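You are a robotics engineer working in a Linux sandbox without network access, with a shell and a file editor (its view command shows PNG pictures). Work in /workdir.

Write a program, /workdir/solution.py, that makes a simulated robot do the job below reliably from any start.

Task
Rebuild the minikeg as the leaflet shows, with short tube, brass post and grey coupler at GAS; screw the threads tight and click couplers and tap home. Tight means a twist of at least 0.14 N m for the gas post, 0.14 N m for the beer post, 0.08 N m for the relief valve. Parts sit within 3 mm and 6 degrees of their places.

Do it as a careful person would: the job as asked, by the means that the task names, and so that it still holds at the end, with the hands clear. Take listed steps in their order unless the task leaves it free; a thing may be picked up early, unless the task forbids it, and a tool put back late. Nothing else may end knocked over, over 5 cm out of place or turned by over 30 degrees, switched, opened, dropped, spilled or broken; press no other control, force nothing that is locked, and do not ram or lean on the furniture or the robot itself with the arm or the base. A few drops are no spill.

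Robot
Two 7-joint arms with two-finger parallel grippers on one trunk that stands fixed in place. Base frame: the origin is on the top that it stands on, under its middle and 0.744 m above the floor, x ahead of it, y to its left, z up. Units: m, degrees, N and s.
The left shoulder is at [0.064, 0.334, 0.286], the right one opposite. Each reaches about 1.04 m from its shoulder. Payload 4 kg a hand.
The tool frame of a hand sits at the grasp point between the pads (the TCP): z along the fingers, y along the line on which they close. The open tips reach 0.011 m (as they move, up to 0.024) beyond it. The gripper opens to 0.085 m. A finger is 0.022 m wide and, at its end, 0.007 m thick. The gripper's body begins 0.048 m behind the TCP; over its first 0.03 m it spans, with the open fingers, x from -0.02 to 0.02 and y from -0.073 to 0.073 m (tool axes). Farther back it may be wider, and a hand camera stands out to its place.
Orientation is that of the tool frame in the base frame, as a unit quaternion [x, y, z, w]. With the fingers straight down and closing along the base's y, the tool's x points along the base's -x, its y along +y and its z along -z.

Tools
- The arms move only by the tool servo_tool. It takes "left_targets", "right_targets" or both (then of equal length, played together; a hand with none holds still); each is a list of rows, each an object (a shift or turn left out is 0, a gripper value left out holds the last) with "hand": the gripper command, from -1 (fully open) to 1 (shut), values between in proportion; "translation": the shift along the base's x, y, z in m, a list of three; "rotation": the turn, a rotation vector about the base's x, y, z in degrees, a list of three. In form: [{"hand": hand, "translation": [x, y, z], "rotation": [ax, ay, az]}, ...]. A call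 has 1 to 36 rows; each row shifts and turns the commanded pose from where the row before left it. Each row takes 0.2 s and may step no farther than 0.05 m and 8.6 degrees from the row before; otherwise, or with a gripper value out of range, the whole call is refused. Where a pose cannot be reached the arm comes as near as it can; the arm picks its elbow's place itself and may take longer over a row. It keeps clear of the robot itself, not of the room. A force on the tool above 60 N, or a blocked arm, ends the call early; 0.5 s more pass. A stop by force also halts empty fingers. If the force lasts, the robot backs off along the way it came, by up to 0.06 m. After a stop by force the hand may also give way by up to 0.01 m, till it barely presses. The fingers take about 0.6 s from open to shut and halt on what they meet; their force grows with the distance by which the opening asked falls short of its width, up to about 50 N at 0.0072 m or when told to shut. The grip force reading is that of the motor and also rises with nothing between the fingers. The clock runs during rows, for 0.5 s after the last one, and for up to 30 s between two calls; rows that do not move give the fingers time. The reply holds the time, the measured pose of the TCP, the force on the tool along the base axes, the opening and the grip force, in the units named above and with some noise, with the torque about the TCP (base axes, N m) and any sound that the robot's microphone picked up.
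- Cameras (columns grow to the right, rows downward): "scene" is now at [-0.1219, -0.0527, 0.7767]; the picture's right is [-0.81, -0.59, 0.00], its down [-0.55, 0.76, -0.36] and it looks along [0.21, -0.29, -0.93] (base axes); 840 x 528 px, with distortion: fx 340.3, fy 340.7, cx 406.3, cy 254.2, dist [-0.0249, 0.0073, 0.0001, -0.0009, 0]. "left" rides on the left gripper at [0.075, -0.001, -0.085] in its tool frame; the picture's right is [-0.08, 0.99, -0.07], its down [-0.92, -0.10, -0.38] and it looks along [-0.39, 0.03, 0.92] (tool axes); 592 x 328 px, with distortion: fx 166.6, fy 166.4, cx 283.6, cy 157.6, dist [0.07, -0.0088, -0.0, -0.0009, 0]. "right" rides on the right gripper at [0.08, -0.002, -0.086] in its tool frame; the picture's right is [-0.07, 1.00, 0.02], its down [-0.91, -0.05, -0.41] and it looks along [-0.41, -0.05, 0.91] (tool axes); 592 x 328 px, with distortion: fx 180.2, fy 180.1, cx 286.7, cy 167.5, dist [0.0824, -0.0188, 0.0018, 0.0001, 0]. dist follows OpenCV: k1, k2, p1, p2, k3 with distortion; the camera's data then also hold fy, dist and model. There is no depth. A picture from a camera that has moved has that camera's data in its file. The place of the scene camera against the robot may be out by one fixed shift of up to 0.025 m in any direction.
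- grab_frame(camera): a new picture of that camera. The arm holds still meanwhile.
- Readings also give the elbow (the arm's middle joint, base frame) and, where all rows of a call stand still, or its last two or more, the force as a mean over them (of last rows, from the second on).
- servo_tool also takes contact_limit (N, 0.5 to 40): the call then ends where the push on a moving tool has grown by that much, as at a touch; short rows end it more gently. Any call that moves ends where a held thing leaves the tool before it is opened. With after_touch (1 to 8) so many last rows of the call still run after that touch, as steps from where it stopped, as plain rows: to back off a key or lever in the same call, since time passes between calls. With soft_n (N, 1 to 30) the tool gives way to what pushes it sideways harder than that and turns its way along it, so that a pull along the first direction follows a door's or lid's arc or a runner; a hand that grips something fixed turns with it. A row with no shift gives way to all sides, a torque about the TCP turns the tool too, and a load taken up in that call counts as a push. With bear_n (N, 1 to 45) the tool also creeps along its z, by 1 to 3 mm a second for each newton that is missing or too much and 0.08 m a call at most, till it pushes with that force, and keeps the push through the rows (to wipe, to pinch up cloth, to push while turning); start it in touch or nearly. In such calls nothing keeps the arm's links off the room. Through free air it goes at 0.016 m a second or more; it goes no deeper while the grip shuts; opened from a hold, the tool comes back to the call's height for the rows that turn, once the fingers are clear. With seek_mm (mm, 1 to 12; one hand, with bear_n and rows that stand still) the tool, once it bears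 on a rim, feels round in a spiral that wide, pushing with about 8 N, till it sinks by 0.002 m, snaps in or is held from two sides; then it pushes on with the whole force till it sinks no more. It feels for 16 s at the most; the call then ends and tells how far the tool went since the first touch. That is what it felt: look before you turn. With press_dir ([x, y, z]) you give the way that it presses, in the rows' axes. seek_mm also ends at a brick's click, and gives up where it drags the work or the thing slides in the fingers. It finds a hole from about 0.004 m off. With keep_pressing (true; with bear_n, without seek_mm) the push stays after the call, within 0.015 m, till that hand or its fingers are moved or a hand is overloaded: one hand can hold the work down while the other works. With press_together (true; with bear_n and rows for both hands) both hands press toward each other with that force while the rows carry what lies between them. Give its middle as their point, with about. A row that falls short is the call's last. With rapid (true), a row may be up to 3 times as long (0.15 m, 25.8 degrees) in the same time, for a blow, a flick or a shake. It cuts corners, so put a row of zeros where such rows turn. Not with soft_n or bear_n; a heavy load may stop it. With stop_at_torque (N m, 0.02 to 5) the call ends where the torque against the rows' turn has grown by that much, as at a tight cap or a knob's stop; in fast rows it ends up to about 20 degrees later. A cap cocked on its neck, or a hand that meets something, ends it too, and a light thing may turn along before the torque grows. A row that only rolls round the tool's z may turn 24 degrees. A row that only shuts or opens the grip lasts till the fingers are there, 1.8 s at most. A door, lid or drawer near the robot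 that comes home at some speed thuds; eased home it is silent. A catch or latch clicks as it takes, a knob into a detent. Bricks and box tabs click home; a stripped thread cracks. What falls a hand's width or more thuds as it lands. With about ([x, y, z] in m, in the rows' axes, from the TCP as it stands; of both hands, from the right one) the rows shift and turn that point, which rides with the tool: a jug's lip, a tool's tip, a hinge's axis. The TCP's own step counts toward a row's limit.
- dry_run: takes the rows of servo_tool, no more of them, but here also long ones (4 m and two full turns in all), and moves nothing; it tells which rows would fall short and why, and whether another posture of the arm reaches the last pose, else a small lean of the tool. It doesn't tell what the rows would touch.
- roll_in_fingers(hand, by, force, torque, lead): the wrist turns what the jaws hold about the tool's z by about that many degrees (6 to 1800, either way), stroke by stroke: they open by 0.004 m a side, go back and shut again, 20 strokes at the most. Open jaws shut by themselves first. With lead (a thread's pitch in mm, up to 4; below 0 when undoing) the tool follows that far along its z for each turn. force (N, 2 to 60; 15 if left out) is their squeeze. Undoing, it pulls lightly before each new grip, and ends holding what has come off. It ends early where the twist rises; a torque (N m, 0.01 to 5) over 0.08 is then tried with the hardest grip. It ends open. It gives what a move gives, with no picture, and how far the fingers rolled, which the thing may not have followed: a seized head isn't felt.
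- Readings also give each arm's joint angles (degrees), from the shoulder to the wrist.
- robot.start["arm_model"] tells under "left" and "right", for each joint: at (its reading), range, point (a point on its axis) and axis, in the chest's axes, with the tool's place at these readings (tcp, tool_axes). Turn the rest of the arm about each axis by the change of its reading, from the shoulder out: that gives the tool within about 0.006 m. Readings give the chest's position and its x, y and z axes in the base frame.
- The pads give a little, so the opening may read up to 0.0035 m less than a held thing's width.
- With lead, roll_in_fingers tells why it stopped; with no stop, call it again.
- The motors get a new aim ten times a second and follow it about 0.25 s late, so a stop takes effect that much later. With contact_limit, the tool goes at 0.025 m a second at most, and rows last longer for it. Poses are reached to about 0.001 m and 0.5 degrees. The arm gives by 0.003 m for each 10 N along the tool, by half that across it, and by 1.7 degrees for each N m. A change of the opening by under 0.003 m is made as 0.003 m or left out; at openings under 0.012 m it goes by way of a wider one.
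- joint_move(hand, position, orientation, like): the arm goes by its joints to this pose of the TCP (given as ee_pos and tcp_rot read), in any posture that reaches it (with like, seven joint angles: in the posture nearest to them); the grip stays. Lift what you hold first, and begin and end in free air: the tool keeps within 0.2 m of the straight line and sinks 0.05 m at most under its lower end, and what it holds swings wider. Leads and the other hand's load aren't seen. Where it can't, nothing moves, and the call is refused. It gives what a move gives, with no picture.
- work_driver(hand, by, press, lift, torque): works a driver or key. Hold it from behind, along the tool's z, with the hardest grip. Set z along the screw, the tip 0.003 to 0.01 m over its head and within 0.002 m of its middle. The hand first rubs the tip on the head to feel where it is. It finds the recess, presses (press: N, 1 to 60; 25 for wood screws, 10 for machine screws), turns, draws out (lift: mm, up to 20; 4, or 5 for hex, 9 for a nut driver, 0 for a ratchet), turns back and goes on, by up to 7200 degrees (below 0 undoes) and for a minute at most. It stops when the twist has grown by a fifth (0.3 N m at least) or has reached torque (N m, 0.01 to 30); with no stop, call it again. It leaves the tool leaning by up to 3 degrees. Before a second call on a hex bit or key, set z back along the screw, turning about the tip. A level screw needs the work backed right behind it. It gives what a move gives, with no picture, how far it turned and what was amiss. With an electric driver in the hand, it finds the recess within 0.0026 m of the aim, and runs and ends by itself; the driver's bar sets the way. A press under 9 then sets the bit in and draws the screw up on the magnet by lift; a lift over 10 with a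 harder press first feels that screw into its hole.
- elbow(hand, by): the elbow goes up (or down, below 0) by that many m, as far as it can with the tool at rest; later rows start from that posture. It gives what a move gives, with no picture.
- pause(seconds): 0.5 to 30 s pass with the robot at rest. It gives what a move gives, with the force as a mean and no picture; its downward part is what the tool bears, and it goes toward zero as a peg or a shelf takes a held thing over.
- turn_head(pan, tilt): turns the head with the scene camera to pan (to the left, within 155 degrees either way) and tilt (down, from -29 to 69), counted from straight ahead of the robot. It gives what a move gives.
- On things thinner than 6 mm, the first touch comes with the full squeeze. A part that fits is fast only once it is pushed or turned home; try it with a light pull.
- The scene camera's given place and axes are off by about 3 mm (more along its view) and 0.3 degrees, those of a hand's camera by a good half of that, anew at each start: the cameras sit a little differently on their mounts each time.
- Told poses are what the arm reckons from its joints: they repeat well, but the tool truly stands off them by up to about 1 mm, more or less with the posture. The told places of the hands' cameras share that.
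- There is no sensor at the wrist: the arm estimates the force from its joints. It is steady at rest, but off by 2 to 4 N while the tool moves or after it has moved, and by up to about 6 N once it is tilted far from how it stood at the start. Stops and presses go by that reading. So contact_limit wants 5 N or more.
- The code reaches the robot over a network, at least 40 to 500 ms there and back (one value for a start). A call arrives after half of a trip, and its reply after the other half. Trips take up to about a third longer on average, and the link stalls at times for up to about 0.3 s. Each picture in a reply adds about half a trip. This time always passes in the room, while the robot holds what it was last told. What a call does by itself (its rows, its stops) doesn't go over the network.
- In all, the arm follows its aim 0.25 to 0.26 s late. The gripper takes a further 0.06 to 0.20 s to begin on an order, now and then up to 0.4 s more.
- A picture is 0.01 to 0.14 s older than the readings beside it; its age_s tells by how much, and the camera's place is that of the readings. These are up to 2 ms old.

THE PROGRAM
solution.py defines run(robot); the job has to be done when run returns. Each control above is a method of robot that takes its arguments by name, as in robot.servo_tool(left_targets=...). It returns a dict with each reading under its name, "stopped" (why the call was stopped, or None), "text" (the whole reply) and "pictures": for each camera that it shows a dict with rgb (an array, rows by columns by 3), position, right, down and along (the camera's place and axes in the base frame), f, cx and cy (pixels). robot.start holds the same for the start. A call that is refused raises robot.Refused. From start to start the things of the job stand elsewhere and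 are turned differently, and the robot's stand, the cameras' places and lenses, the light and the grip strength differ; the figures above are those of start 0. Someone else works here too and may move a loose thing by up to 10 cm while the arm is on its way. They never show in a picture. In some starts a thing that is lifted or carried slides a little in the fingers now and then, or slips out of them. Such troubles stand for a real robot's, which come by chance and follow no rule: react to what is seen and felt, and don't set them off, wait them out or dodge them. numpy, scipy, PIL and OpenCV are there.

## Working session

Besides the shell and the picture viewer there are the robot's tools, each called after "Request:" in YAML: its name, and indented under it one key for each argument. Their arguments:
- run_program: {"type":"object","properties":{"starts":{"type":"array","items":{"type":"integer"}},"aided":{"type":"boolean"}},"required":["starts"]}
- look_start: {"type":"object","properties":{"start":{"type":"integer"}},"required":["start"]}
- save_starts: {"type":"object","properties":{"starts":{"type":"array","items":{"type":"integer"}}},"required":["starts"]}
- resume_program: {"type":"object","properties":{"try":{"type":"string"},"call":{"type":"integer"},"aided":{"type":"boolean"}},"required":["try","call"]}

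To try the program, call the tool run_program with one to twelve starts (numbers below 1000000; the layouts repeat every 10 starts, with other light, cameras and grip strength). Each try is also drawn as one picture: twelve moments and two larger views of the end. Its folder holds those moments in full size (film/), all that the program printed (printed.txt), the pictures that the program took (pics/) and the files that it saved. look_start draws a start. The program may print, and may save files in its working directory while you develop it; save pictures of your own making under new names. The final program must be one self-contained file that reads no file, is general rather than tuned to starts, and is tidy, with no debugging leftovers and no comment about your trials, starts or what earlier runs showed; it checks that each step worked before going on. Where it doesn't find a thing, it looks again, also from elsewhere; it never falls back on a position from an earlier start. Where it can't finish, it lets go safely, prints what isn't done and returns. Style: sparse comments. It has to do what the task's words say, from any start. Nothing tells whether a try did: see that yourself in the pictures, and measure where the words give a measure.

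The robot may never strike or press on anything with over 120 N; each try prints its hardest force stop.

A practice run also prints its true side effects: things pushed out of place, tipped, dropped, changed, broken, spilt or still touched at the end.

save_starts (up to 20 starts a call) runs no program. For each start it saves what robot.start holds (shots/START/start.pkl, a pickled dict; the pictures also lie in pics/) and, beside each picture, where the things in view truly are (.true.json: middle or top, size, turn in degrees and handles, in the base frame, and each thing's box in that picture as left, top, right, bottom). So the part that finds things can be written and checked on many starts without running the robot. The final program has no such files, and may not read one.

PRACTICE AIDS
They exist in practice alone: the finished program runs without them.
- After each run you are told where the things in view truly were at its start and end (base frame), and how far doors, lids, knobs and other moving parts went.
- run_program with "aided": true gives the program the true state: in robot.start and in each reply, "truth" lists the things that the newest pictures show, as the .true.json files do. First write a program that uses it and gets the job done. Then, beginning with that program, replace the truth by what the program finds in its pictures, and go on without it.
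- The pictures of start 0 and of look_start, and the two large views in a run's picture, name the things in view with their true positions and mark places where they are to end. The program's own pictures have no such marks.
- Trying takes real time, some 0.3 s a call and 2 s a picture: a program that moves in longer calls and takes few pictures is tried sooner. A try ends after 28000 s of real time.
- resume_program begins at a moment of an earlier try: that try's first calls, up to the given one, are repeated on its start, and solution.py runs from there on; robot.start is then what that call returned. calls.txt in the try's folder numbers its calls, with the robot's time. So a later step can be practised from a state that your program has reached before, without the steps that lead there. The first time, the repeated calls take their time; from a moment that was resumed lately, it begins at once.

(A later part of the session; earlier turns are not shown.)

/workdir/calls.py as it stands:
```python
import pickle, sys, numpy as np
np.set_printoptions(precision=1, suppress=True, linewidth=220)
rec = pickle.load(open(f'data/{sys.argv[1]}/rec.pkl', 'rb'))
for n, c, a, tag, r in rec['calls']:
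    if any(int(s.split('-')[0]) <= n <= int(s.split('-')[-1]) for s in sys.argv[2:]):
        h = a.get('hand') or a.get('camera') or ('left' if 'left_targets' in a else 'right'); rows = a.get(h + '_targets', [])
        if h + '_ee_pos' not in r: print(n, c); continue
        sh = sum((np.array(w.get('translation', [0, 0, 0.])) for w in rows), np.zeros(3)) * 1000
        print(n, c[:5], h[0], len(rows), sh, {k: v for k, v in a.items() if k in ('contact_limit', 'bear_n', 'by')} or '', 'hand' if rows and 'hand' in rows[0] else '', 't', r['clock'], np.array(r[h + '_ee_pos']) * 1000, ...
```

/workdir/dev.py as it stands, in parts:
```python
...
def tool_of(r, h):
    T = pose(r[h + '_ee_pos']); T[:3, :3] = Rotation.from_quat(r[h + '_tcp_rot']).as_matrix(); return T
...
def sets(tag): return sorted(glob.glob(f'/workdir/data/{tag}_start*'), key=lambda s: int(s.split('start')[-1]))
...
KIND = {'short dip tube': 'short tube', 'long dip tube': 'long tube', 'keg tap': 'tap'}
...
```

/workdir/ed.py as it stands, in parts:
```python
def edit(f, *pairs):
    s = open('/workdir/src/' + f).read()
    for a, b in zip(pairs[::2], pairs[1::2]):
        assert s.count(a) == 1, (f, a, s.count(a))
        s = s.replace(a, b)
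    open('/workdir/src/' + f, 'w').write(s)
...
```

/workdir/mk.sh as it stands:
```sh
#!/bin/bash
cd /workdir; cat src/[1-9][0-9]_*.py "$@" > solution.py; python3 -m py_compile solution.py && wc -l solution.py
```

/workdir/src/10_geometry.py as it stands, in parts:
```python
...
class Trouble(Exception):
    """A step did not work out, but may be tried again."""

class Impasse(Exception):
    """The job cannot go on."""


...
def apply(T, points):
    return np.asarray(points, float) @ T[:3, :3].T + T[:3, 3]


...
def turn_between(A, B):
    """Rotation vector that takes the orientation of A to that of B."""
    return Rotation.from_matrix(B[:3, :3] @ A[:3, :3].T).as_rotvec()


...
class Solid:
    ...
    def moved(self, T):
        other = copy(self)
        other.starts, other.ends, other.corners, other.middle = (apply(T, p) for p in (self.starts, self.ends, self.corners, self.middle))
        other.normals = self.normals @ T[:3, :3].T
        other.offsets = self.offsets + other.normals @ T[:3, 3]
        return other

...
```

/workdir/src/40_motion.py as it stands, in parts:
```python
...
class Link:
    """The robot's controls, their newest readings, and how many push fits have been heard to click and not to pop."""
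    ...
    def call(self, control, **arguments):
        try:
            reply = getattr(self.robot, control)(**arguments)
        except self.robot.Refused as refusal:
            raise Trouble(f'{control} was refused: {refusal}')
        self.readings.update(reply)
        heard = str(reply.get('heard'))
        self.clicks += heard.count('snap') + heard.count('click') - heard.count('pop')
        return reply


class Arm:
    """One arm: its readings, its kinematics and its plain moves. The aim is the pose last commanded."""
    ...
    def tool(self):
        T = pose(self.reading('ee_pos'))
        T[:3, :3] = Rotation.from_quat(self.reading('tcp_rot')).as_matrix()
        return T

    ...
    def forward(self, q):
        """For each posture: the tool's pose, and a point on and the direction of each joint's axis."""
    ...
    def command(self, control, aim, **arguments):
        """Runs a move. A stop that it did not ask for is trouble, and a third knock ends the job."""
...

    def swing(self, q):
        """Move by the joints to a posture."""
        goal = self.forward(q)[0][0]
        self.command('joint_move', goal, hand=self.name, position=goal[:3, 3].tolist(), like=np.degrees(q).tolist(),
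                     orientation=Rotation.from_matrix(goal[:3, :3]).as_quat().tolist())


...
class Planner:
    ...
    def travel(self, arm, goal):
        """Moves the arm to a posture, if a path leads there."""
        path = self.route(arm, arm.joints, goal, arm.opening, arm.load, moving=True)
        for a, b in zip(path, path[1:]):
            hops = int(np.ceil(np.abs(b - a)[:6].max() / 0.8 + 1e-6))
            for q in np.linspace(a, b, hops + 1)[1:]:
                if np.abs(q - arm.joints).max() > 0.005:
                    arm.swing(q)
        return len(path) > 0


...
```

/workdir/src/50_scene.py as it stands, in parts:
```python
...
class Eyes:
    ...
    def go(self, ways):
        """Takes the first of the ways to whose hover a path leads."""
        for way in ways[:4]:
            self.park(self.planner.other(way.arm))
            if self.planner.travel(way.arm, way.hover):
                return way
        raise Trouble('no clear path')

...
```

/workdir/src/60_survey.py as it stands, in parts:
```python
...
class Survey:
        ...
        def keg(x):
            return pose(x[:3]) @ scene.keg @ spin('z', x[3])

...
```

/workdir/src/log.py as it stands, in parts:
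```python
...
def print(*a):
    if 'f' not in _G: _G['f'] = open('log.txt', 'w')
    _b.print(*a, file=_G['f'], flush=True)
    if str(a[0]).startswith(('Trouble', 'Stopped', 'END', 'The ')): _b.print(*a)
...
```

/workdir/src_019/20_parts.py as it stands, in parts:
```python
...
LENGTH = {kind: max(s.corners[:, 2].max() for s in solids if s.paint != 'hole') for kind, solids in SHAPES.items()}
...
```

```bash
cd /workdir; cat src/56_room.py | head -75; grep -n "advance" data/020_start43/log.txt | head; sed -n '/^advance/,$p' data/020_start43/log.txt | cut -c1-200 | head -40
```

```text
# ---------------------------------------------------------------- finding the big things

def level_grid(centre, half, step):
    """Level grid of points round a centre; its first index runs along x."""
    xs, ys = (np.arange(-h, h, step) for h in half)
    return np.stack(np.meshgrid(xs, ys, [0.0], indexing='ij'), -1)[:, :, 0] + centre


def shifted(image, cells):
    """The image as it reads so many cells farther along both axes."""
    return cv2.warpAffine(image, np.float32([[1, 0, -cells[1]], [0, 1, -cells[0]]]), image.shape[::-1], flags=cv2.INTER_NEAREST)


def peaks(score, apart, count):
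    """Indices of the highest local maxima."""
    tops = np.argwhere((score == cv2.dilate(score, np.ones((2 * apart + 1,) * 2))) & (score > 0))
    return [tuple(top) for top in tops[np.argsort(-score[tuple(tops.T)])[:count]]]


def best_poses(grid, yaws, score_at, apart, count):
    """The poses on a grid with the highest scores, where score_at(yaw) scores the whole grid."""
    best, best_yaw = np.full(grid.shape[:2], -np.inf, np.float32), np.zeros(grid.shape[:2])
    for yaw in yaws:
        score = score_at(yaw)
        best_yaw[score > best] = yaw
        best = np.maximum(best, score)
    return [(best[i], pose(grid[i]) @ spin('z', best_yaw[i])) for i in peaks(best, apart, count)]


def line_maps(views, grid, within=np.inf):
    """For each of BINS directions, the evidence that a level edge runs that way through each point of the grid."""
    total, count = np.zeros((BINS,) + grid.shape[:2], np.float32), np.zeros(grid.shape[:2], np.float32)
    for view in views:
        seen = view.shows(grid, within)
        uv = view.project(grid[seen])
        along_x, along_y = (view.project(grid[seen] + 1e-4 * axis) - uv for axis in np.eye(3)[:2])
        for plane, angle in zip(total, np.arange(BINS) * np.pi / BINS):
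            plane[seen] += view.votes(uv, (np.cos(angle) * along_x + np.sin(angle) * along_y)[:, ::-1] * [1, -1])
        count += seen
    return total / (count + 0.5)


def line_score(maps, step, lines, yaw):
    """Evidence, in metres of edge, for level lines given by their ends, turned by yaw and put at each grid point."""
    total = np.zeros(maps.shape[1:], np.float32)
    for ends in lines:
        a, b = np.array(ends) @ spin('z', yaw)[:2, :2].T
        length = np.linalg.norm(b - a)
        shares = (np.arange(int(20 * np.sqrt(length))) + 0.5) / int(20 * np.sqrt(length))
        plane = maps[int(round(heading(b - a) * BINS / 180)) % BINS]
        for share in shares:
            total += shifted(plane, (a + share * (b - a)) / step) * np.float32(length / len(shares))
    return total


def rectangle(size):
    corners = np.array([[1, 1], [-1, 1], [-1, -1], [1, -1]]) * size[:2] / 2
    return list(zip(corners, np.roll(corners, 1, 0)))


def fit_level(views, solids, T, spread, reaches=(4, 3, 2, 1.5, 1.2)):
    """Pose of an upright body fitted to the edges; spread is that of its x, y, z and turn."""
    def place(x):
        return pose(x[:3]) @ T @ spin('z', x[3])
    return place(refine([(view, solids, place) for view in views], spread, reaches))


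def likeliest(views, options, *fitting):
    """Options (solids, pose), fitted and sorted by their evidence; each comes with its share of outline on edges."""
    rated = []
    for solids, T in options:
        T = fit_level(views, solids, T, *fitting)
        share, length = support(views, solids, T)
34:advance t=521 n=226 pic=61 relief valve lid
41:advance t=554 n=245 pic=63 relief valve lid
53:advance t=608 n=278 pic=67 relief valve lid
65:advance t=660 n=311 pic=71 relief valve lid
77:advance t=715 n=345 pic=75 relief valve lid
89:advance t=770 n=379 pic=79 relief valve lid
advance t=521 n=226 pic=61 relief valve lid
  pick t=521 n=226 pic=61 relief valve right slant 90 open 36 q [ 71.  45.   0.  97.  -4.  47. -14.]
    confirm t=532 n=228 pic=61 
      confirm -> moved [-0.1 -0.6  0. ] true-mine [ 0.7 -0.3 -1.4] tilt 90/90
      load truth relief valve pic 63 open 28.8 true-mine [ 0.1 -0.4  2.3] tilt 90/90
      sag -> 1.3
  set_down t=539 n=234 pic=63 
advance t=554 n=245 pic=63 relief valve lid
    examine t=554 n=245 pic=63 [ 386.5 -199.     0.2] 0.000 promise 2.00
      examine -> relief valve [ 386.2 -196.3    9.9] tilt 90 share 0.59 ev 125 true-mine [ 0.8 -0.7 -0.9] tilt 90/90
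  pick t=572 n=254 pic=65 relief valve right slant 60 open 34 q [  4.  48.   0. 103. -23.  56. -22.]
    confirm t=589 n=261 pic=65 
      confirm -> moved [0.9 0.  0. ] true-mine [-0.  -0.7 -0.9] tilt 90/90
      load truth relief valve pic 67 open 19.6 true-mine [1.3 0.4 0.9] tilt 90/90
      sag -> -0.5
  set_down t=596 n=267 pic=67 
Trouble with the relief valve: joint_move was refused: it found no way there; nothing moved
recover t=596 n=268 pic=67 
  set_down t=598 n=269 pic=67 
advance t=608 n=278 pic=67 relief valve lid
    examine t=608 n=278 pic=67 [ 387.4 -196.2    0.2] 0.000 promise 2.00
      examine -> relief valve [ 388.1 -194.5   10. ] tilt 90 share 0.62 ev 137 true-mine [ 0.9 -1.5 -1. ] tilt 90/90
  pick t=625 n=287 pic=69 relief valve right slant 60 open 34 q [  4.  48.   0. 103. -23.  56. -23.]
    confirm t=641 n=294 pic=69 
      confirm -> moved [ 0.7 -0.2  0. ] true-mine [ 0.3 -1.3 -1. ] tilt 90/90
      load truth relief valve pic 71 open 20.0 true-mine [1.9 0.9 0.8] tilt 90/90
      sag -> -0.4
  set_down t=648 n=300 pic=71 
Trouble with the relief valve: joint_move was refused: it found no way there; nothing moved
recover t=648 n=301 pic=71 
  set_down t=650 n=302 pic=71 
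advance t=660 n=311 pic=71 relief valve lid
    examine t=660 n=311 pic=71 [ 389.  -194.5    0.2] 0.000 promise 2.00
      examine -> relief valve [ 385.9 -198.3   10.1] tilt 90 share 0.61 ev 137 true-mine [ 1.1 -0.7 -1.1] tilt 90/90
  pick t=679 n=321 pic=73 relief valve right slant 60 open 34 q [  4.  48.   0. 103. -22.  56. -22.]
    confirm t=696 n=328 pic=73 
      confirm -> moved [0.8 0.1 0. ] true-mine [ 0.3 -0.8 -1.1] tilt 90/90
      load truth relief valve pic 75 open 20.0 true-mine [2.  0.7 1.2] tilt 90/90
      sag -> -1.2
  set_down t=703 n=334 pic=75 
```

```bash
cd /workdir; ls runs/020_start43; sed -n 262,272p runs/020_start43/calls.txt | cut -c1-400; cat > t22.py <<'E'
from dev import *
rows=[]
for run in sets('019')+sets('020')+sets('018'):
    if not os.path.exists(run+'/rec.pkl'): continue
    rec=pickle.load(open(run+'/rec.pkl','rb')); last=dict(rec['start'])
    if 'calls' not in rec: continue
    for n,c,a,tag,r in rec['calls']:
        if c=='joint_move':
            h=a['hand']; d=np.array(r[h+'_joint angles'])-last[h+'_joint angles']
            rows.append([*np.abs(d), np.degrees(np.linalg.norm(turn_between(tool_of(last,h),tool_of(r,h)))), np.abs(np.array(r[h+'_joint angles'])-a['like']).max(), r['clock']-last['clock']])
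        last.update(r)
rows=np.array(rows); print(len(rows)); print(rows.max(0)); print(rows[np.argsort(-rows[:,7])[:10]]); print(rows[np.argsort(-rows[:,8])[:10]])
E
python3 t22.py
```

```text
calls.txt
film
film.png
log.txt
pics
printed.txt
rec.pkl
solution.py
262 589.5 s grab_frame
263 590.4 s servo_tool
264 593.7 s servo_tool
265 594.9 s servo_tool
266 594.9 s grab_frame
267 596.4 s servo_tool
268 597.6 s servo_tool
269 598.8 s joint_move
270 601.9 s servo_tool
271 602.6 s servo_tool
272 603.3 s servo_tool
2339
[ 70.3   45.6   44.2   45.8   46.5   44.8  212.6  179.77  39.6   21.5 ]
[[ 29.5    8.8   31.6    3.3   15.3    9.7  118.5  179.77   0.25   6.8 ]
 [  0.2    0.6    1.5    0.8    1.3    0.7  179.3  179.66   2.4   10.4 ]
 [  2.7    1.9    2.8    1.2    7.2    8.4  152.2  149.83   1.42  10.  ]
 [  3.9    1.3    1.5    0.9    7.3    8.5  152.1  149.73   0.49  10.  ]
 [ 14.8   42.5    2.8   32.6    2.8    9.8  133.4  148.92   0.26   8.3 ]
 [  1.8   25.3    3.9   34.8   42.    11.3  140.1  143.67   4.    10.1 ]
 [  1.4   11.4    5.5   22.4   25.4   28.4  117.6  141.51   0.5    6.8 ]
 [ 44.8    9.5   11.7    4.5    5.4    3.6   83.2  140.49   0.25   5.4 ]
 [ 43.8    9.4   12.8    4.3    5.7    3.6   82.6  139.85   0.77   4.9 ]
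 [ 44.     9.9   13.2    4.7    6.3    3.2   82.4  139.13   2.1    5.  ]]
[[21.4   0.5  21.7   0.4   0.6   0.    3.   39.87 39.6   3.6 ]
 [16.1   1.1  15.8   0.5   0.6   1.6   3.4  35.78 37.64  3.1 ]
 [23.9   2.1  22.2   6.1   0.2   3.9   2.6  43.43 29.38  3.3 ]
 [ 9.6   6.2   2.    2.6   1.1   3.   10.5  22.4  26.45  2.4 ]
 [23.8   1.8  23.3   7.1   4.2   3.5  32.9  20.17 21.65  3.9 ]
 [15.1   1.8  12.9   5.1   2.6   4.5   2.1  29.32 21.3   2.4 ]
 [22.7   0.6  20.3   0.6   0.4   0.2   2.8  40.04 21.2   3.1 ]
 [18.    2.   18.2   9.1   0.    6.9   7.1  29.14 21.17  2.4 ]
 [20.5   0.5  17.    1.6   4.4   0.4  13.1  50.65 20.03  2.3 ]
 [22.9   1.1  21.3   2.2   1.    2.2  22.1  22.22 19.95  2.8 ]]
```

```bash
cd /workdir; cat > src/x2.py <<'E'

def run(robot):
    link = Link(robot)
    print(list(robot.start))
    if 'arm_model' not in robot.start:
        import pickle
        rec = pickle.load(open('/workdir/data/020_start43/rec.pkl', 'rb'))
        st = robot.start; robot.start = rec['start']
        arm = Arm(link, 'right')
    else:
        arm = Arm(link, 'right')
    np.set_printoptions(precision=1, suppress=True)
    a = arm.joints; b = np.radians([-26, 60, 0, 81, -52, 81, 145])
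    print(np.degrees(a), arm.tool[:3, 3] * 1000)
    for s in np.linspace(0, 1, 9): print(s, arm.forward(a + s * (b - a))[0][0][:3, 3] * 1000)
    def go(s):
        try:
            arm.swing(a + s * (b - a)); print('ok', s, np.degrees(arm.joints), link.readings['clock'])
        except Trouble as t: print('no', s, t)
    for s in (1, 0, 0.75, 0, 0.5, 1, 0.75, 1, 0): go(s)
E
./mk.sh src/x2.py
```

```text
2100 solution.py
```

Request:
resume_program:
  try: "020_start43"
  call: 267
  aided: true

```text
start 43: the program ran to its end; ended at 628 s after 9 calls; force stops 0; side effects: hb relief is still touched; picture: runs/021_start43/film.png
truly, at the start (base frame, m): party minikeg middle [0.22, -0.076, 0.077], turned -103.0 degrees; short dip tube middle [0.138, 0.267, 0.021], turned -143.0 degrees; poppet middle [0.162, 0.225, 0.005], turned 93.0 degrees; long dip tube middle [0.221, -0.327, 0.067], turned -170.0 degrees; poppet middle [0.251, -0.381, 0.053], turned 23.0 degrees; gas post middle [0.034, 0.098, 0.012], turned -1.0 degrees; gas coupler middle [0.012, 0.212, 0.012], turned -31.0 degrees; beer post middle [0.007, -0.158, 0.012], turned -6.0 degrees; beer coupler middle [0.133, -0.262, 0.015], turned -6.0 degrees; relief valve middle [0.189, 0.086, 0.009], turned -126.0 degrees; keg tap middle [0.263, -0.445, 0.061], turned -61.0 degrees; leaflet middle [0.487, 0.192, 0.132], turned -90.0 degrees; high oak block middle [0.251, -0.381, 0.019], turned -61.0 degrees
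truly, at the end (base frame, m): party minikeg middle [0.22, -0.076, 0.077], turned -103.0 degrees; short dip tube middle [0.138, 0.267, 0.021], turned -143.0 degrees; poppet middle [0.162, 0.225, 0.005], turned 93.0 degrees; long dip tube middle [0.221, -0.327, 0.067], turned -170.0 degrees; poppet middle [0.251, -0.381, 0.053], turned 23.0 degrees; gas post middle [0.034, 0.098, 0.012], turned -1.0 degrees; gas coupler middle [0.012, 0.212, 0.012], turned -31.0 degrees; beer post middle [0.007, -0.158, 0.012], turned -6.0 degrees; beer coupler middle [0.133, -0.262, 0.015], turned -6.0 degrees; relief valve middle [0.567, -0.289, 0.083], turned -77.0 degrees; keg tap middle [0.263, -0.445, 0.061], turned -61.0 degrees; high oak block middle [0.251, -0.381, 0.019], turned -61.0 degrees
['stopped', 'text', 'clock', 'left_ee_pos', 'left_tcp_rot', 'left_ft_force', 'left_ft_torque', 'left_gripper_width', 'left_finger_force', 'left_joint angles', 'left_elbow', 'right_ee_pos', 'right_tcp_rot', 'right_ft_force', 'right_ft_torque', 'right_gripper_width', 'right_finger_force', 'right_joint angles', 'right_elbow', "right joints allow a turn about the tool's z of", 'chest position', 'chest axes', 'head pan, tilt', 'truth', 'pictures', 'arm_model']
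[  4.6  39.9  -0.3 100.7 -19.9  65.3 -26. ] [ 398.3 -203.5   98.5]
0.0 [ 397.8 -203.5   98.5]
0.125 [ 415.3 -206.4   96. ]
0.25 [ 434.5 -211.4   94.2]
0.375 [ 455.4 -219.    93. ]
0.5 [ 477.5 -229.5   92.5]
0.625 [ 500.3 -243.5   92.6]
0.75 [ 523.4 -261.1   93.3]
0.875 [ 546.  -282.7   94.5]
1.0 [ 567.7 -308.2   96.2]
no 1 joint_move was refused: it found no way there; nothing moved
ok 0 [  4.6  39.7  -0.3 101.  -20.   65.  -25.9] 597.2
ok 0.75 [-19.1  54.9  -1.4  86.  -43.2  76.4 101.8] 604.6
ok 0 [  4.6  40.1  -0.1 100.5 -20.   65.6 -26. ] 612.1
ok 0.5 [-10.6  49.9   0.1  90.9 -36.2  73.2  59.8] 617.1
ok 1 [-25.7  60.    0.7  81.  -52.6  81.4 145.4] 622.1
ok 0.75 [-18.8  55.1  -0.9  85.8 -43.6  76.9 102.1] 625.1
ok 1 [-25.1  60.    1.6  80.9 -52.9  81.9 145.4] 628.0
no 0 joint_move was refused: it found no way there; nothing moved
```

```bash
cd /workdir; python3 - <<'E'
from ed import *
edit('10_geometry.py', '''class Impasse(Exception):''', '''class Refusal(Trouble):
    """The robot would not run a call."""


class Impasse(Exception):''')
edit('40_motion.py', "raise Trouble(f'{control} was refused: {refusal}')", "raise Refusal(f'{control} was refused: {refusal}')",
'''    def swing(self, q):
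        """Move by the joints to a posture."""
        goal = self.forward(q)[0][0]
        self.command('joint_move', goal, hand=self.name, position=goal[:3, 3].tolist(), like=np.degrees(q).tolist(),
                     orientation=Rotation.from_matrix(goal[:3, :3]).as_quat().tolist())
''', '''    def swing(self, q, splits=2):
        """Move by the joints to a posture, in halves where the robot finds no way in one."""
        goal = self.forward(q)[0][0]
        try:
            self.command('joint_move', goal, hand=self.name, position=goal[:3, 3].tolist(), like=np.degrees(q).tolist(),
                         orientation=Rotation.from_matrix(goal[:3, :3]).as_quat().tolist())
        except Refusal:
            if not splits:
                raise
            for posture in ((self.joints + q) / 2, q):
                self.swing(posture, splits - 1)
''', "hops = int(np.ceil(np.abs(b - a)[:6].max() / 0.8 + 1e-6))", "hops = int((np.abs(b - a) / np.r_[[0.8] * 6, 2]).max()) + 1")
edit('50_scene.py', '''            if self.planner.travel(way.arm, way.hover):
                return way
''', '''            with suppress(Refusal):
                if self.planner.travel(way.arm, way.hover):
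                    return way
''')
E
for s in 40 44 46; do echo == $s; sed -n '/^advance/,$p' data/020_start$s/log.txt | grep -E "^advance|lower |sight_keg|fit ->|pick t" | cut -c1-130 | awk '/^advance/{print; next} {print}' | grep -vE "^advance" | sed -e 's/^ *//' | head -90; done | head -150
```

```text
== 40
pick t=384 n=167 pic=45 relief valve right slant 110 open 34 q [-25.  40.   0. 120. -22.  37. -23.]
pick t=424 n=189 pic=49 relief valve right slant 60 open 34 q [-37.  42.   0. 125.  94.  26.  27.]
pick t=489 n=221 pic=53 relief valve right slant 0 open 34 q [ 70.  41.   0. 105.   0.  34. -16.]
sight_keg True [-0.1  0.2 -0. ] [ 0.  0. -0.] 0.63 251
lower False foot [ -0.1 -32.7 150.2] F [ 2.4 -0.5  0.9] n 245
lower True foot [ -0.1 -32.7 150.2] F [ 1.7 -0.6  1. ] n 247
sight_keg True [0.7 0.  0. ] [0.  0.  0.1] 0.67 322
fit -> true-mine [-0.3 -0.5  0.4] tilt 0/0
pick t=683 n=273 pic=58 short tube right slant 0 open 30 q [ 41.  38.   0. 105.   0.  37. -75.]
sight_keg True [ 0.   0.2 -0. ] [0. 0. 0.] 0.77 205
lower False foot [-58.1  -0.2 144.7] F [ 1.4 -2.3 -0.7] n 294
lower False foot [-57.7   0.1 120.6] F [ 0.6 -0.5  0.1] n 297
sight_keg True [-0.2 -0.4 -0. ] [0. 0. 0.] 0.71 253
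fit -> true-mine [-0.2  0.2 -0.6] tilt 0/0
pick t=718 n=300 pic=63 long tube left slant 0 open 30 q [84. 31.  0. 98. -0. 51. 37.]
sight_keg True [ 0.3  0.6 -0. ] [0.  0.  0.1] 0.74 342
lower False foot [ 58.8   0.5 144.6] F [-0.8 -1.5  1.3] n 327
lower False foot [58.4  0.4 38.6] F [-0.9 -1.1  1.7] n 329
sight_keg True [-0.3  0.2  0. ] [0. 0. 0.] 0.61 461
fit -> true-mine [-0.  -1.5 -0.1] tilt 0/0
pick t=768 n=332 pic=68 poppet right slant 0 open 20 q [ 48.  25. -30. 137.  30.  25. -79.]
sight_keg True [ 0.1 -0.6 -0. ] [ 0.   0.  -0.1] 0.68 431
lower False foot [-57.7  -0.3 149. ] F [ 1.2 -1.9 -1. ] n 357
lower False foot [-57.7  -0.3 149.2] F [ 1.1 -1.8 -1. ] n 358
sight_keg True [ 0.   0.2 -0. ] [ 0.  0. -0.] 0.62 421
fit -> true-mine [ 0.7 -0.2  0.2] tilt 0/0
pick t=814 n=361 pic=73 poppet right slant 0 open 20 q [-68.  38.   0. 109.   0.  33.  33.]
sight_keg True [ 0.   0.2 -0. ] [0.  0.  0.2] 0.64 467
lower False foot [ 58.    0.2 148.6] F [ 1.2 -1.  -0.2] n 383
lower False foot [ 58.    0.2 148.6] F [ 1.2 -1.  -0.2] n 383
sight_keg True [-0.2 -0.1  0. ] [0.  0.  0.1] 0.62 456
fit -> true-mine [-0.8 -0.1  0.2] tilt 0/0
pick t=849 n=386 pic=78 gas post right slant 60 open 44 q [ 75.  46.   0. 109.  37.  47.  30.]
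pick t=894 n=412 pic=82 gas post right slant 0 open 40 q [ 64.  60.   0.  60.   0.  60. 116.]
sight_keg True [-0.3 -0.3  0. ] [ 0.   0.  -0.1] 0.61 523
sight_keg True [ 0.3  0.4 -0. ] [ 0.   0.  -0.1] 0.55 390
sight_keg True [ 0.1 -0.1 -0. ] [ 0.  0. -0.] 0.62 476
lower False foot [-58.5   0.3 148.9] F [ 1.4 -2.3 -0.3] n 437
lower True foot [-58.5   0.2 148.9] F [ 0.8 -1.5  2.5] n 439
sight_keg True [ 0.1 -0.7 -0. ] [0. 0. 0.] 0.68 479
sight_keg True [ 0.1  0.6 -0. ] [0.  0.  0.1] 0.60 596
fit -> true-mine [-0.5 -1.2 -0.6] tilt 0/0
pick t=1090 n=467 pic=91 beer post right slant 120 open 44 q [-29.  52.   0.  90.   3.  67.   4.]
pick t=1125 n=488 pic=95 beer post right slant 60 open 44 q [ -76.   42.    0.  125. -103.   24.  -26.]
pick t=1175 n=513 pic=99 beer post right slant 0 open 40 q [-61.  43.   0. 103.   0.  34. -58.]
sight_keg True [-0.3 -0.4  0. ] [0. 0. 0.] 0.62 506
sight_keg True [0.2 0.1 0. ] [ 0.   0.  -0.1] 0.61 611
sight_keg True [-0.1 -0.   0. ] [0.  0.  0.2] 0.61 507
lower False foot [ 58.2   0.1 148.7] F [-0.2 -1.3 -1.9] n 537
lower True foot [ 58.2   0.1 148.7] F [-0.7 -1.9  1.8] n 539
sight_keg True [-0.4  0.2 -0. ] [ 0.   0.  -0.1] 0.60 638
fit -> true-mine [-0.2  0.  -0.6] tilt 0/0
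pick t=1366 n=565 pic=107 gas coupler right slant 64 open 47 q [-46.  53.   0.  87.  -4.  69.  -5.]
pick t=1414 n=590 pic=111 gas coupler right slant 0 open 43 q [-69.  43.   0. 100.   0.  37.   8.]
sight_keg True [ 0.3 -0.1 -0. ] [0. 0. 0.] 0.62 493
lower False foot [-58.   -0.6 182.8] F [-0.6 -0.9 -0.3] n 611
lower True foot [-58.1  -0.4 174.7] F [-0.5 -0.9  0.7] n 615
sight_keg True [-0.4  0.2 -0. ] [0.  0.  0.1] 0.64 541
sight_keg True [ 0.  0. -0.] [0.  0.  0.1] 0.58 498
sight_keg True [ 0.1 -0.3 -0. ] [ 0.   0.  -0.2] 0.63 601
fit -> true-mine [-0.5 -0.4 -0.6] tilt 0/0 yaw 179
pick t=1467 n=629 pic=118 beer coupler right slant 114 open 43 q [-37.  39.   0. 121.  -6.  40.  -6.]
pick t=1500 n=651 pic=122 beer coupler right slant 64 open 43 q [-38.  42.   0. 125.  86.  28.  28.]
pick t=1551 n=678 pic=126 beer coupler right slant 0 open 43 q [-69.  44.   0.  98.   0.  38.  93.]
sight_keg True [ 0.3  1.1 -0. ] [ 0.   0.  -0.1] 0.68 415
lower True foot [ 57.4   0.3 187.9] F [ 0.3 -1.5  0.4] n 699
lower True foot [ 57.8  -1.2 188.9] F [ 0.  -0.5 -0.1] n 706
lower True foot [ 58.7  -0.6 189.4] F [-0.1 -0.7 -1. ] n 713
lower True foot [ 58.5   0.2 188.9] F [ 0.4 -1.9 -0.2] n 720
lower False foot [ 57.7   1.1 182.3] F [-0.1 -0.9 -1. ] n 729
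lower True foot [ 57.6   0.7 174.4] F [-0.8 -1.4  0.5] n 735
sight_keg True [ 0.  -0.2  0. ] [0. 0. 0.] 0.67 475
fit -> true-mine [-0.6 -0.7 -0.6] tilt 0/0
pick t=1635 n=752 pic=131 tap right slant 0 open 34 q [  68.   27.    0.  128.    0.   25. -108.]
sight_keg True [-0.2 -0.2  0. ] [0.  0.  0.1] 0.60 467
lower False foot [ 58.1  -0.5 206.3] F [ 0.6 -0.1 -1.1] n 774
lower False foot [ 58.   -0.3 201.3] F [ 0.1 -0.6  1.4] n 777
sight_keg True [0.1 0.  0. ] [ 0.   0.  -0.1] 0.59 572
sight_keg True [-0.1 -0.2 -0. ] [0. 0. 0.] 0.61 689
sight_keg True [ 0.1  0.8 -0. ] [ 0.   0.  -0.2] 0.65 629
fit -> true-mine [-0.6 -1.2 -0.7] tilt 0/0 yaw 1
== 44
pick t=420 n=173 pic=50 relief valve right slant 60 open 34 q [ -7.  45.   0. 112.  53.  38.  38.]
pick t=476 n=203 pic=54 relief valve left slant 0 open 34 q [ 38.  33.   0. 129.   0.  18. -32.]
sight_keg True [-0.2 -0.1 -0. ] [0. 0. 0.] 0.59 293
lower False foot [ -0.5 -32.5 150. ] F [-1.   3.6 -0.1] n 222
lower True foot [ -0.5 -32.5 150. ] F [-1.1  3.6 -0.1] n 224
sight_keg True [-0.2  0.8  0. ] [0.  0.  0.1] 0.68 432
fit -> true-mine [ 0.2 -0.5 -0.1] tilt 0/0
pick t=658 n=250 pic=59 short tube right slant 45 open 30 q [-54.  50. -30. 142.  47.  52. 149.]
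sight_keg True [ 0.6 -0.5 -0. ] [ 0.   0.  -0.1] 0.61 137
lower False foot [-57.6   0.1 144.9] F [ 1.2 -0.3  0.6] n 276
lower False foot [-57.6   0.5 122.7] F [-0.3 -0.9  0.4] n 279
sight_keg True [-0.3 -0.1 -0. ] [0. 0. 0.] 0.68 202
fit -> true-mine [-0.1  0.3 -0.1] tilt 0/0
pick t=708 n=282 pic=64 long tube right slant 0 open 30 q [ 56.  14.   0. 127.   0.  39.  92.]
sight_keg True [-0.2  0.1 -0. ] [ 0.   0.  -0.1] 0.80 379
lower False foot [ 57.2  -0.1 144.5] F [ 0.4 -1.3  1.2] n 304
lower False foot [57.5  0.2 38. ] F [ 1.1 -0.8 -0.4] n 307
sight_keg True [ 0.1  0.1 -0. ] [ 0.  0. -0.] 0.69 509
fit -> true-mine [-0.6  0.6 -0.6] tilt 0/0
pick t=750 n=310 pic=69 poppet right slant 0 open 20 q [ 63.  27.   0. 123.   0.  29.  22.]
sight_keg True [-0.3  0.1  0. ] [ 0.  0. -0.] 0.70 270
lower False foot [-58.2   0.5 148.9] F [ 0.6 -0.7 -1. ] n 330
lower False foot [-58.2   0.4 149.1] F [ 0.5 -0.8 -1. ] n 331
sight_keg True [ 0.2  0.2 -0. ] [0. 0. 0.] 0.64 300
sight_keg True [ 0.  -0.5 -0. ] [ 0.   0.  -0.1] 0.54 413
fit -> true-mine [ 0.9  1.5 -0.3] tilt 0/0
pick t=784 n=336 pic=75 poppet right slant 0 open 20 q [-43.  42.   0. 100.   0.  38.  69.]
sight_keg True [-0.   0.2  0. ] [0.  0.  0.1] 0.61 487
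lower False foot [ 58.2   0.2 149.1] F [ 0.5 -1.8  1.1] n 357
lower False foot [ 58.    0.5 149.1] F [-0.1 -1.6  3.5] n 358
sight_keg True [ 0.1 -0.1  0. ] [ 0.  0. -0.] 0.63 507
sight_keg True [ 0.4 -0.  -0. ] [0.  0.  0.1] 0.62 569
fit -> true-mine [ 0.  -0.3 -0.3] tilt 0/0
pick t=820 n=363 pic=81 gas post right slant 60 open 44 q [ 39.  54.   0.  87.  -9.  68. -11.]
pick t=867 n=385 pic=85 gas post right slant 0 open 40 q [64. 58.  0. 65.  0. 57. 63.]
sight_keg True [-0.3  0.   0. ] [ 0.   0.  -0.1] 0.66 261
lower True foot [-58.5  -0.1 154.4] F [ 0.6 -2.   2.2] n 403
lower True foot [-59.6   0.4 154.4] F [-1.  -1.5  2.1] n 409
lower True foot [-59.8  -0.8 154.4] F [ 1.2 -1.9  2.3] n 415
lower True foot [-59.1  -1.4 154.3] F [ 0.7 -1.4  2.9] n 421
lower False foot [-57.5  -0.8 149.2] F [ 2.6 -0.8 -0.6] n 428
lower True foot [-57.5  -0.8 149.2] F [ 1.6 -1.1  2.9] n 430
sight_keg True [ 1.   0.8 -0. ] [0. 0. 0.] 0.61 413
sight_keg True [-0.4 -0.3 -0. ] [0.  0.  0.3] 0.64 606
sight_keg True [ 0.2 -0.1  0. ] [ 0.  0. -0.] 0.55 451
fit -> true-mine [ 0.2  0.6 -0.1] tilt 0/0
pick t=1082 n=460 pic=92 beer post right slant 60 open 44 q [-34.  50.   0.  97. -17.  61. -18.]
pick t=1130 n=485 pic=96 beer post right slant 0 open 40 q [-52.  46.   0.  96.   0.  39. -67.]
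sight_keg True [ 0.   0.2 -0. ] [0.  0.  0.1] 0.64 530
lower False foot [ 58.6   0.6 149.1] F [-0.9 -0.8 -0.8] n 504
lower True foot [ 58.6   0.6 149.1] F [-1.3 -1.2  2.9] n 506
sight_keg True [-1.6 -0.6 -0. ] [0.  0.  0.3] 0.66 661
fit -> true-mine [-0.2  0.2 -0.1] tilt 0/0
pick t=1315 n=532 pic=101 gas coupler right slant 64 open 47 q [-53.  42.   0. 124. -32.  41. -15.]
pick t=1364 n=558 pic=105 gas coupler right slant 0 open 43 q [ -53.   44.    0.   96.    0.   40. -153.]
sight_keg True [ 0.6  0.  -0. ] [ 0.  0. -0.] 0.64 512
lower False foot [-58.7  -0.3 182.3] F [ 1.4  0.1 -1.3] n 581
lower True foot [-58.3   0.1 175.3] F [ 1.  -0.1 -0.4] n 586
sight_keg True [ 0.1  0.2 -0. ] [0.  0.  0.1] 0.61 595
sight_keg True [ 0.2 -0.3 -0. ] [0.  0.  0.1] 0.63 649
sight_keg True [ 0.   0.2 -0. ] [ 0.   0.  -0.2] 0.60 619
sight_keg True [-0.1  0.  -0. ] [0.  0.  0.1] 0.62 594
sight_keg True [ 0.3  0.  -0. ] [0.  0.  0.1] 0.65 651
sight_keg True [-0.6  0.4 -0. ] [ 0.   0.  -0.3] 0.59 620
fit -> true-mine [ 0.1  0.3 -0.1] tilt 0/0 yaw -177
pick t=1449 n=614 pic=115 beer coupler right slant 84 open 43 q [79. 47.  0. 94.  8. 48. 32.]
pick t=1483 n=636 pic=119 beer coupler right slant 64 open 43 q [73. 63.  0. 63. 20. 78. 35.]
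```

```bash
cd /workdir; cat > t28.py <<'E'
from dev import *
# per insertion: successful offset vs. first, in keg and tool frames; true in-hand offset; true keg offset
for tag in sys.argv[1:]:
  for run in sets(tag):
    rec=pickle.load(open(run+'/rec.pkl','rb')); calls=rec['calls']; pics=rec['pics']; print(run)
    i=0
    while i<len(calls):
        if 'insert' in calls[i][3]:
            j=i
            while 'insert' in calls[j][3]: j+=1
            p=[p for p in pics if p['n']<calls[i][0]][-1]; h=[k for k,v in p['load'].items() if v][0]; L=p['load'][h]
            p2=[p for p in pics if p['n']>calls[i][0]][0]; K=p2['scene'][3]
            a,b=tool_of(calls[i][4],h),tool_of(calls[j-1][4],h)
            d=((b@L['T'])-(a@L['T']))[:3,3]*[1,1,0]
            s=f"{L['kind']:13s} {h[0]} n {j-i:3d} moved(tool) {(a[:3,:3].T@d*1000)[:2]} "
            tr=p['truth']
            if tr:
                T=tool_of(p['read'],h); c=apply(T@L['T'],[{'gas coupler': 0.0095, 'tap': 0.02}.get(L['kind'], 0),0,LENGTH[L['kind']]/2])
                ts=[t for t in tr if KIND.get(t['name'],t['name'])==L['kind']]
                if ts:
                    t=min(ts,key=lambda t:np.linalg.norm(t['centre']-c)); s+=f"inhand {T[:3,:3].T@(t['centre']-c)*1000} tilt {t['tilt']} "
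                k=[t for t in tr if t['name']=='party minikeg']
                if k: s+=f"keg(tool) {(T[:3,:3].T@((k[0]['centre']-K[:3,3])*[1,1,0])*1000)[:2]}"
            print(s); i=j
        i+=1
E
python3 t28.py 020
```

```text
/workdir/data/020_start40
relief valve  r n   9 moved(tool) [0.83 0.26] inhand [-0.18 -0.04  0.21] tilt 0 keg(tool) [-0.87  0.58]
short tube    r n  12 moved(tool) [-0.29  0.04] inhand [0.21 0.39 1.1 ] tilt 0 keg(tool) [-0.01  0.34]
long tube     l n  11 moved(tool) [ 0.49 -0.2 ] inhand [ 0.1   1.63 -1.5 ] tilt 1 keg(tool) [0.18 0.55]
poppet        r n   9 moved(tool) [ 0.47 -0.2 ] inhand [-0.37 -0.13 -0.28] tilt 0 keg(tool) [-0.24 -0.05]
poppet        r n   8 moved(tool) [ 0.41 -0.29] inhand [-0.62  0.75  0.12] tilt 0 keg(tool) [-0.37  0.2 ]
gas post      r n   9 moved(tool) [-0.93  0.54] inhand [-0.47  0.55  1.02] tilt 0 keg(tool) [-0.21  0.14]
beer post     r n   9 moved(tool) [-0.4  -0.94] inhand [ 0.24 -0.27  0.82] tilt 0 keg(tool) [0.18 0.8 ]
gas coupler   r n  13 moved(tool) [0.89 0.25] inhand [-1.3  -0.28  0.42] tilt 0 keg(tool) [-0.85 -0.08]
beer coupler  r n  44 moved(tool) [-0.52 -0.26] inhand [-0.16  0.32  0.32] tilt 0 keg(tool) [-1.24  0.31]
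tap           r n  12 moved(tool) [ 0.43 -0.49] inhand [-0.56 -0.11  0.9 ] tilt 0 keg(tool) [-0.72  0.51]
/workdir/data/020_start43
/workdir/data/020_start44
relief valve  l n   9 moved(tool) [ 0.56 -1.17] inhand [0.36 0.51 0.01] tilt 0 keg(tool) [0.09 0.23]
short tube    r n  12 moved(tool) [-0.18 -0.22] inhand [0.22 0.3  1.05] tilt 2 keg(tool) [ 0.64 -1.  ]
long tube     r n  12 moved(tool) [-0.1   0.94] inhand [ 2.02  0.06 -0.1 ] tilt 0 keg(tool) [ 0.09 -0.91]
poppet        r n   9 moved(tool) [0.47 0.38] inhand [ 1.6  -0.    0.22] tilt 0 keg(tool) [-0.16 -0.59]
poppet        r n   9 moved(tool) [ 0.3  -0.05] inhand [0.32 0.27 1.22] tilt 0 keg(tool) [-0.42 -0.72]
gas post      r n  33 moved(tool) [-0.86 -0.43] inhand [ 1.22 -0.39  1.02] tilt 0 keg(tool) [-0.53 -0.86]
beer post     r n   9 moved(tool) [ 0.23 -0.34] inhand [ 0.48 -0.05  0.62] tilt 0 keg(tool) [0.21 0.22]
gas coupler   r n  14 moved(tool) [ 0.25 -0.19] inhand [-0.12  0.55  0.93] tilt 0 keg(tool) [-0.81  0.35]
beer coupler  r n  41 moved(tool) [-0.65  0.13] inhand [ 0.7  -0.3   1.42] tilt 0 keg(tool) [-0.17 -0.95]
tap           r n  13 moved(tool) [0.76 0.81] inhand [0.46 2.28 1.37] tilt 3 keg(tool) [ 0.9  -0.72]
/workdir/data/020_start46
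relief valve  r n   9 moved(tool) [ 0.69 -0.09] inhand [ 0.1   0.03 -0.09] tilt 0 keg(tool) [-0.61 -0.42]
short tube    r n  12 moved(tool) [ 0.55 -0.23] inhand [-0.21  1.   -0.2 ] tilt 1 keg(tool) [0.1  0.39]
long tube     r n  12 moved(tool) [0.04 0.3 ] inhand [-1.13 -0.97  0.4 ] tilt 0 keg(tool) [-0.97  0.12]
poppet        r n   8 moved(tool) [0.34 0.47] inhand [ 0.43  0.12 -0.78] tilt 0 keg(tool) [0.22 0.4 ]
poppet        r n  10 moved(tool) [-0.35  0.07] inhand [-0.25  0.48  0.42] tilt 0 keg(tool) [-0.93  0.31]
gas post      l n   9 moved(tool) [-0.09 -0.12] inhand [ 1.19 -0.15 -0.24] tilt 0 keg(tool) [0.37 0.48]
beer post     r n   9 moved(tool) [0.1  0.54] inhand [ 1.1  -0.01 -0.38] tilt 0 keg(tool) [-0.88  0.2 ]
gas coupler   r n  14 moved(tool) [0.6 0.7] inhand [-0.36 -0.24 -0.33] tilt 0 keg(tool) [0.05 0.51]
beer coupler  r n  45 moved(tool) [-0.13  0.72] inhand [-0.   -0.27 -0.38] tilt 0 keg(tool) [-1.35  0.49]
tap           r n  13 moved(tool) [ 0.55 -0.32] inhand [-0.12  1.56  1.  ] tilt 1 keg(tool) [-0.7   0.59]
```

```bash
cd /workdir; for s in 44 46; do sed -n '/^advance.*beer coupler/,/^advance.*tap/p' data/020_start$s/log.txt | grep -E "lower |pick t|sight"; done; python3 calls.py 020_start40 692-740 | cut -c1-190; for s in 40 41 42 44 45 47; do echo $s; grep -n -A60 "beer coupler.*slant 0" data/019_start$s/log.txt | grep -E "lower|foot" | head -8; done
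```

```text
  pick t=1449 n=614 pic=115 beer coupler right slant 84 open 43 q [79. 47.  0. 94.  8. 48. 32.]
  pick t=1483 n=636 pic=119 beer coupler right slant 64 open 43 q [73. 63.  0. 63. 20. 78. 35.]
  pick t=1528 n=661 pic=123 beer coupler right slant 0 open 43 q [ 64.  58.   0.  64.   0.  58. 113.]
      sight_keg True [ 0.4 -0.2 -0. ] [ 0.  0. -0.] 0.63 573
        lower True foot [ 58.1   0.  188.6] F [ 0.2 -1.  -0.5] n 681
        lower True foot [ 57.4   0.7 189.1] F [-0.2 -1.3  2.1] n 688
        lower True foot [ 56.9  -0.3 189.8] F [ 2.1 -1.  -0.8] n 695
        lower True foot [ 57.5  -1.  189.4] F [ 0.4 -3.3  0.9] n 702
        lower False foot [ 58.2  -0.3 182.4] F [ 2.   0.2 -0.6] n 711
        lower True foot [ 58.6  -0.  175. ] F [ 0.5 -2.   0.5] n 715
      sight_keg True [ 0.  -0.1  0. ] [0.  0.  0.1] 0.68 600
  pick t=1475 n=652 pic=128 beer coupler right slant 64 open 43 q [-11.  43.   0. 123.  61.  35.  27.]
  pick t=1521 n=679 pic=132 beer coupler right slant 0 open 43 q [57. 48.  0. 87. -0. 45. 58.]
      sight_keg True [ 0.5  1.  -0. ] [ 0.  0. -0.] 0.65 362
        lower True foot [ 57.7   0.1 187. ] F [-1.5 -1.4  0.1] n 699
        lower True foot [ 57.4  -0.5 187.4] F [-2.  -0.2 -0.7] n 707
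        lower True foot [ 58.6  -0.6 187.7] F [-1.4 -0.6  4.7] n 715
        lower True foot [ 58.6   0.4 187.6] F [ 0.2 -2.1  1.8] n 723
        lower False foot [ 57.6   0.5 182.7] F [ 0.6 -0.5  0.3] n 732
        lower False foot [ 57.6   0.4 173.7] F [ 0.6 -3.   0.4] n 736
      sight_keg True [ 0.1 -0.1 -0. ] [0.  0.  0.1] 0.64 436
692 servo r 2 [  0.3   1.1 -20. ]   t 1574.5 [ 226.4 -242.6  235.5] F [-0.3 -0.4 -0.8] Tq [-3. 10. -1.] w 28.8  
693 servo r 1 [ 0.   0.  -5.5] {'contact_limit': 10}  t 1575.5 [ 226.7 -242.3  230.5] F [ 0.2 -1.3 -0.6] Tq [  7.   3. -17.] w 28.8  
694 servo r 1 [ 0.  0. -2.]   t 1576.5 [ 226.6 -242.6  228. ] F [ 0.1 -1.4 -0.2] Tq [ 10.   8. -12.] w 28.8  
695 servo r 1 [ 0.  0. -2.]   t 1577.4 [ 226.3 -242.4  226. ] F [ 0.2 -1.6 -0.5] Tq [14.  9. -6.] w 28.8  
696 servo r 1 [ 0.  0. -2.]   t 1578.4 [ 226.4 -242.5  223.6] F [ 0.5 -1.4 -0.3] Tq [10. 14.  0.] w 28.8  
697 servo r 1 [ 0.  0. -2.]   t 1579.4 [ 226.5 -242.5  222.7] F [-0.1 -1.6  1.1] Tq [ 9. 15. -1.] w 28.8  
698 servo r 1 [ 0.  0. -2.]   t 1580.3 [ 226.3 -242.7  222.3] F [-0.9 -2.3  5.1] Tq [ 4. 23. -4.] w 28.8  
699 servo r 2 [0.  0.  2.1]   t 1581.5 [ 226.3 -242.8  222.3] F [ 0.3 -1.5  0.4] Tq [10. 16. -5.] w 28.8  
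700 servo r 1 [0.  0.  7.9]   t 1582.5 [ 226.2 -242.2  230.5] F [ 0.3 -0.9 -1.1] Tq [  3.   5. -24.] w 28.8  
701 servo r 1 [1.1 0.  0. ]   t 1583.5 [ 227.5 -242.   230. ] F [-0.2 -1.1 -1.1] Tq [ -1.  -2. -23.] w 28.8  
702 servo r 1 [ 0.  0. -2.]   t 1584.5 [ 227.7 -241.9  228.1] F [-0.3 -1.2 -0.7] Tq [  0.  -8. -12.] w 28.8  
703 servo r 1 [ 0.  0. -2.]   t 1585.5 [ 227.8 -242.1  226.4] F [-0.5 -0.8 -0.8] Tq [  0.  -8. -12.] w 28.8  
704 servo r 1 [ 0.  0. -2.]   t 1586.5 [ 227.5 -242.   223.9] F [-0.3 -0.3 -1.1] Tq [-11.  -3.  -9.] w 28.8  
705 servo r 1 [ 0.  0. -2.]   t 1587.4 [ 227.5 -242.1  223.5] F [-0.5 -0.9  1.8] Tq [-19.   9. -14.] w 28.8  
706 servo r 1 [0.  0.  1.3]   t 1588.4 [ 227.7 -242.3  223.3] F [ 0.  -0.5 -0.1] Tq [-17.   7. -13.] w 28.8  
707 servo r 1 [0.  0.  6.7]   t 1589.4 [ 227.7 -242.3  230.5] F [-0.5 -0.2 -2. ] Tq [-12.   2. -29.] w 28.8  
708 servo r 1 [-0.5  1.   0. ]   t 1590.3 [ 227.6 -241.1  230.5] F [-0.3 -0.5 -1.7] Tq [ -6.  -1. -25.] w 28.8  
709 servo r 1 [ 0.  0. -2.]   t 1591.3 [ 227.  -241.1  228.6] F [ 0.  -0.5 -1.7] Tq [ -5.   0. -14.] w 28.8  
710 servo r 1 [ 0.  0. -2.]   t 1592.3 [ 227.1 -241.2  226.2] F [ 0.  -0.9 -1.4] Tq [ 2. 10. -7.] w 28.8  
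711 servo r 1 [ 0.  0. -2.]   t 1593.2 [ 227.  -241.3  224.1] F [ 0.1 -0.3 -1.5] Tq [-6. 11. -6.] w 28.8  
712 servo r 1 [ 0.  0. -2.]   t 1594.2 [ 227.  -241.4  223.8] F [-1.  -1.4  3.1] Tq [-13.  17.  -3.] w 28.8  
713 servo r 2 [0.  0.  1.6]   t 1595.4 [ 227.  -241.5  223.8] F [-0.1 -0.7 -1. ] Tq [-7. 14. -4.] w 28.8  
714 servo r 1 [0.  0.  6.4]   t 1596.5 [ 227.1 -241.3  230.9] F [-0.7 -1.8 -1.6] Tq [  4.  -5. -27.] w 28.8  
715 servo r 1 [-1.1  0.   0. ]   t 1597.5 [ 226.1 -241.3  230.5] F [-0.4 -2.3 -1.8] Tq [ 20.  -1. -26.] w 28.8  
716 servo r 1 [ 0.  0. -2.]   t 1598.5 [ 226.1 -241.4  228.3] F [ 0.  -2.3 -1.9] Tq [ 20.   2. -15.] w 28.8  
717 servo r 1 [ 0.  0. -2.]   t 1599.5 [ 226.  -241.4  226. ] F [ 0.3 -1.9 -1.2] Tq [12. 10. -7.] w 28.8  
718 servo r 1 [ 0.  0. -2.]   t 1600.4 [ 226.3 -241.5  223.8] F [ 0.6 -1.7 -1. ] Tq [ 13.  20. -13.] w 28.8  
719 servo r 1 [ 0.  0. -2.]   t 1601.4 [ 226.3 -241.6  223.3] F [ 0.1 -2.7  2.8] Tq [  4.  21. -13.] w 28.8  
720 servo r 1 [0.  0.  1.1]   t 1602.4 [ 226.2 -241.7  223.3] F [ 0.4 -1.9 -0.2] Tq [ 11.  20. -13.] w 28.8  
721 servo r 1 [0.  0.  6.9]   t 1603.4 [ 226.6 -241.3  230.8] F [ 0.7 -1.  -0.6] Tq [  3.  21. -18.] w 28.8  
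722 servo r 1 [-0.5 -1.   0. ]   t 1604.4 [ 225.2 -242.3  230.1] F [ 1.2 -0.8 -0.6] Tq [  8.  32. -15.] w 28.8  
723 servo r 1 [ 0.  0. -2.]   t 1605.3 [ 225.2 -242.4  228.2] F [ 0.5 -0.8 -0.5] Tq [ 11.  17. -14.] w 28.8  
724 servo r 1 [ 0.  0. -2.]   t 1606.3 [ 225.3 -242.6  225.9] F [ 0.4 -0.8 -0.7] Tq [  7.  15. -15.] w 28.8  
725 servo r 1 [ 0.  0. -2.]   t 1607.3 [ 225.4 -242.4  224.4] F [ 0.4 -1.2 -0.8] Tq [15. 11. -8.] w 28.8  
726 servo r 1 [ 0.  0. -2.]   t 1608.3 [ 225.5 -242.3  222.7] F [ 0.3 -1.5  0. ] Tq [16.  7. -6.] w 28.8  
727 servo r 1 [ 0.  0. -2.]   t 1609.2 [ 225.8 -242.6  220.4] F [ 0.8 -1.4 -0.7] Tq [11. 11. -3.] w 28.8  
728 servo r 1 [ 0.  0. -2.]   t 1610.2 [ 225.4 -242.5  218. ] F [ 0.  -1.2 -1.1] Tq [14. 10. -3.] w 28.8  
729 servo r 1 [ 0.   0.  -1.5]   t 1611.2 [ 225.4 -242.6  216.7] F [-0.1 -0.9 -1. ] Tq [ 9.  4. -9.] w 28.8  
730 servo r 1 [ 0.  0. -2.]   t 1612.2 [ 225.4 -242.6  214.6] F [-0.6 -1.  -0.9] Tq [  8.   0. -12.] w 28.8  
731 servo r 1 [ 0.  0. -2.]   t 1613.1 [ 225.4 -242.8  212.5] F [-0.5 -0.6 -0.7] Tq [ 0. -5. -8.] w 28.8  
732 servo r 1 [ 0.  0. -2.]   t 1614.1 [ 225.7 -242.5  211.1] F [-0.7 -0.7 -0.3] Tq [ -7. -10.  -6.] w 28.8  
733 servo r 1 [ 0.  0. -2.]   t 1615.1 [ 225.7 -242.7  208.8] F [-0.4 -1.2 -0.2] Tq [ -3. -11.  -7.] w 28.8  
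734 servo r 1 [ 0.   0.  -1.3]   t 1616.1 [ 225.8 -242.4  208.8] F [-0.6 -3.7  3. ] Tq [ -5. -10.  -6.] w 28.8  
735 servo r 1 [0.  0.  1.4]   t 1617.0 [ 225.8 -242.6  208.8] F [-0.8 -1.4  0.5] Tq [ -1. -10.  -8.] w 28.8  
736 servo r 1 [ 0.   0.  -1.5]   t 1618.0 [ 225.9 -242.4  208.8] F [-1.  -3.6  3.3] Tq [-10. -12.  -8.] w 28.8  
737 servo r 1 [ 0.   0.  -1.5]   t 1619.0 [ 226.1 -242.6  208.7] F [-2.5 -2.2  8.6] Tq [-7. -6. -8.] w 28.8  
738 servo r 1 [ 0.   0.  -1.5]   t 1620.0 [ 226.2 -242.6  208.7] F [-3.2 -2.5 11.6] Tq [-7. -4. -9.] w 28.8  
739 servo r 1 [ 0.   0.  -1.5]   t 1620.9 [ 226.1 -242.4  208.6] F [-2.4 -5.8 16.9] Tq [-14.  -4.  -7.] w 28.8  
740 servo r 1 [ 0.   0.  -1.5]   t 1621.9 [ 226.3 -242.7  208.5] F [-4.6 -4.  20. ] Tq [-6.  0. -8.] w 28.8  
40
41
42
44
45
47
```

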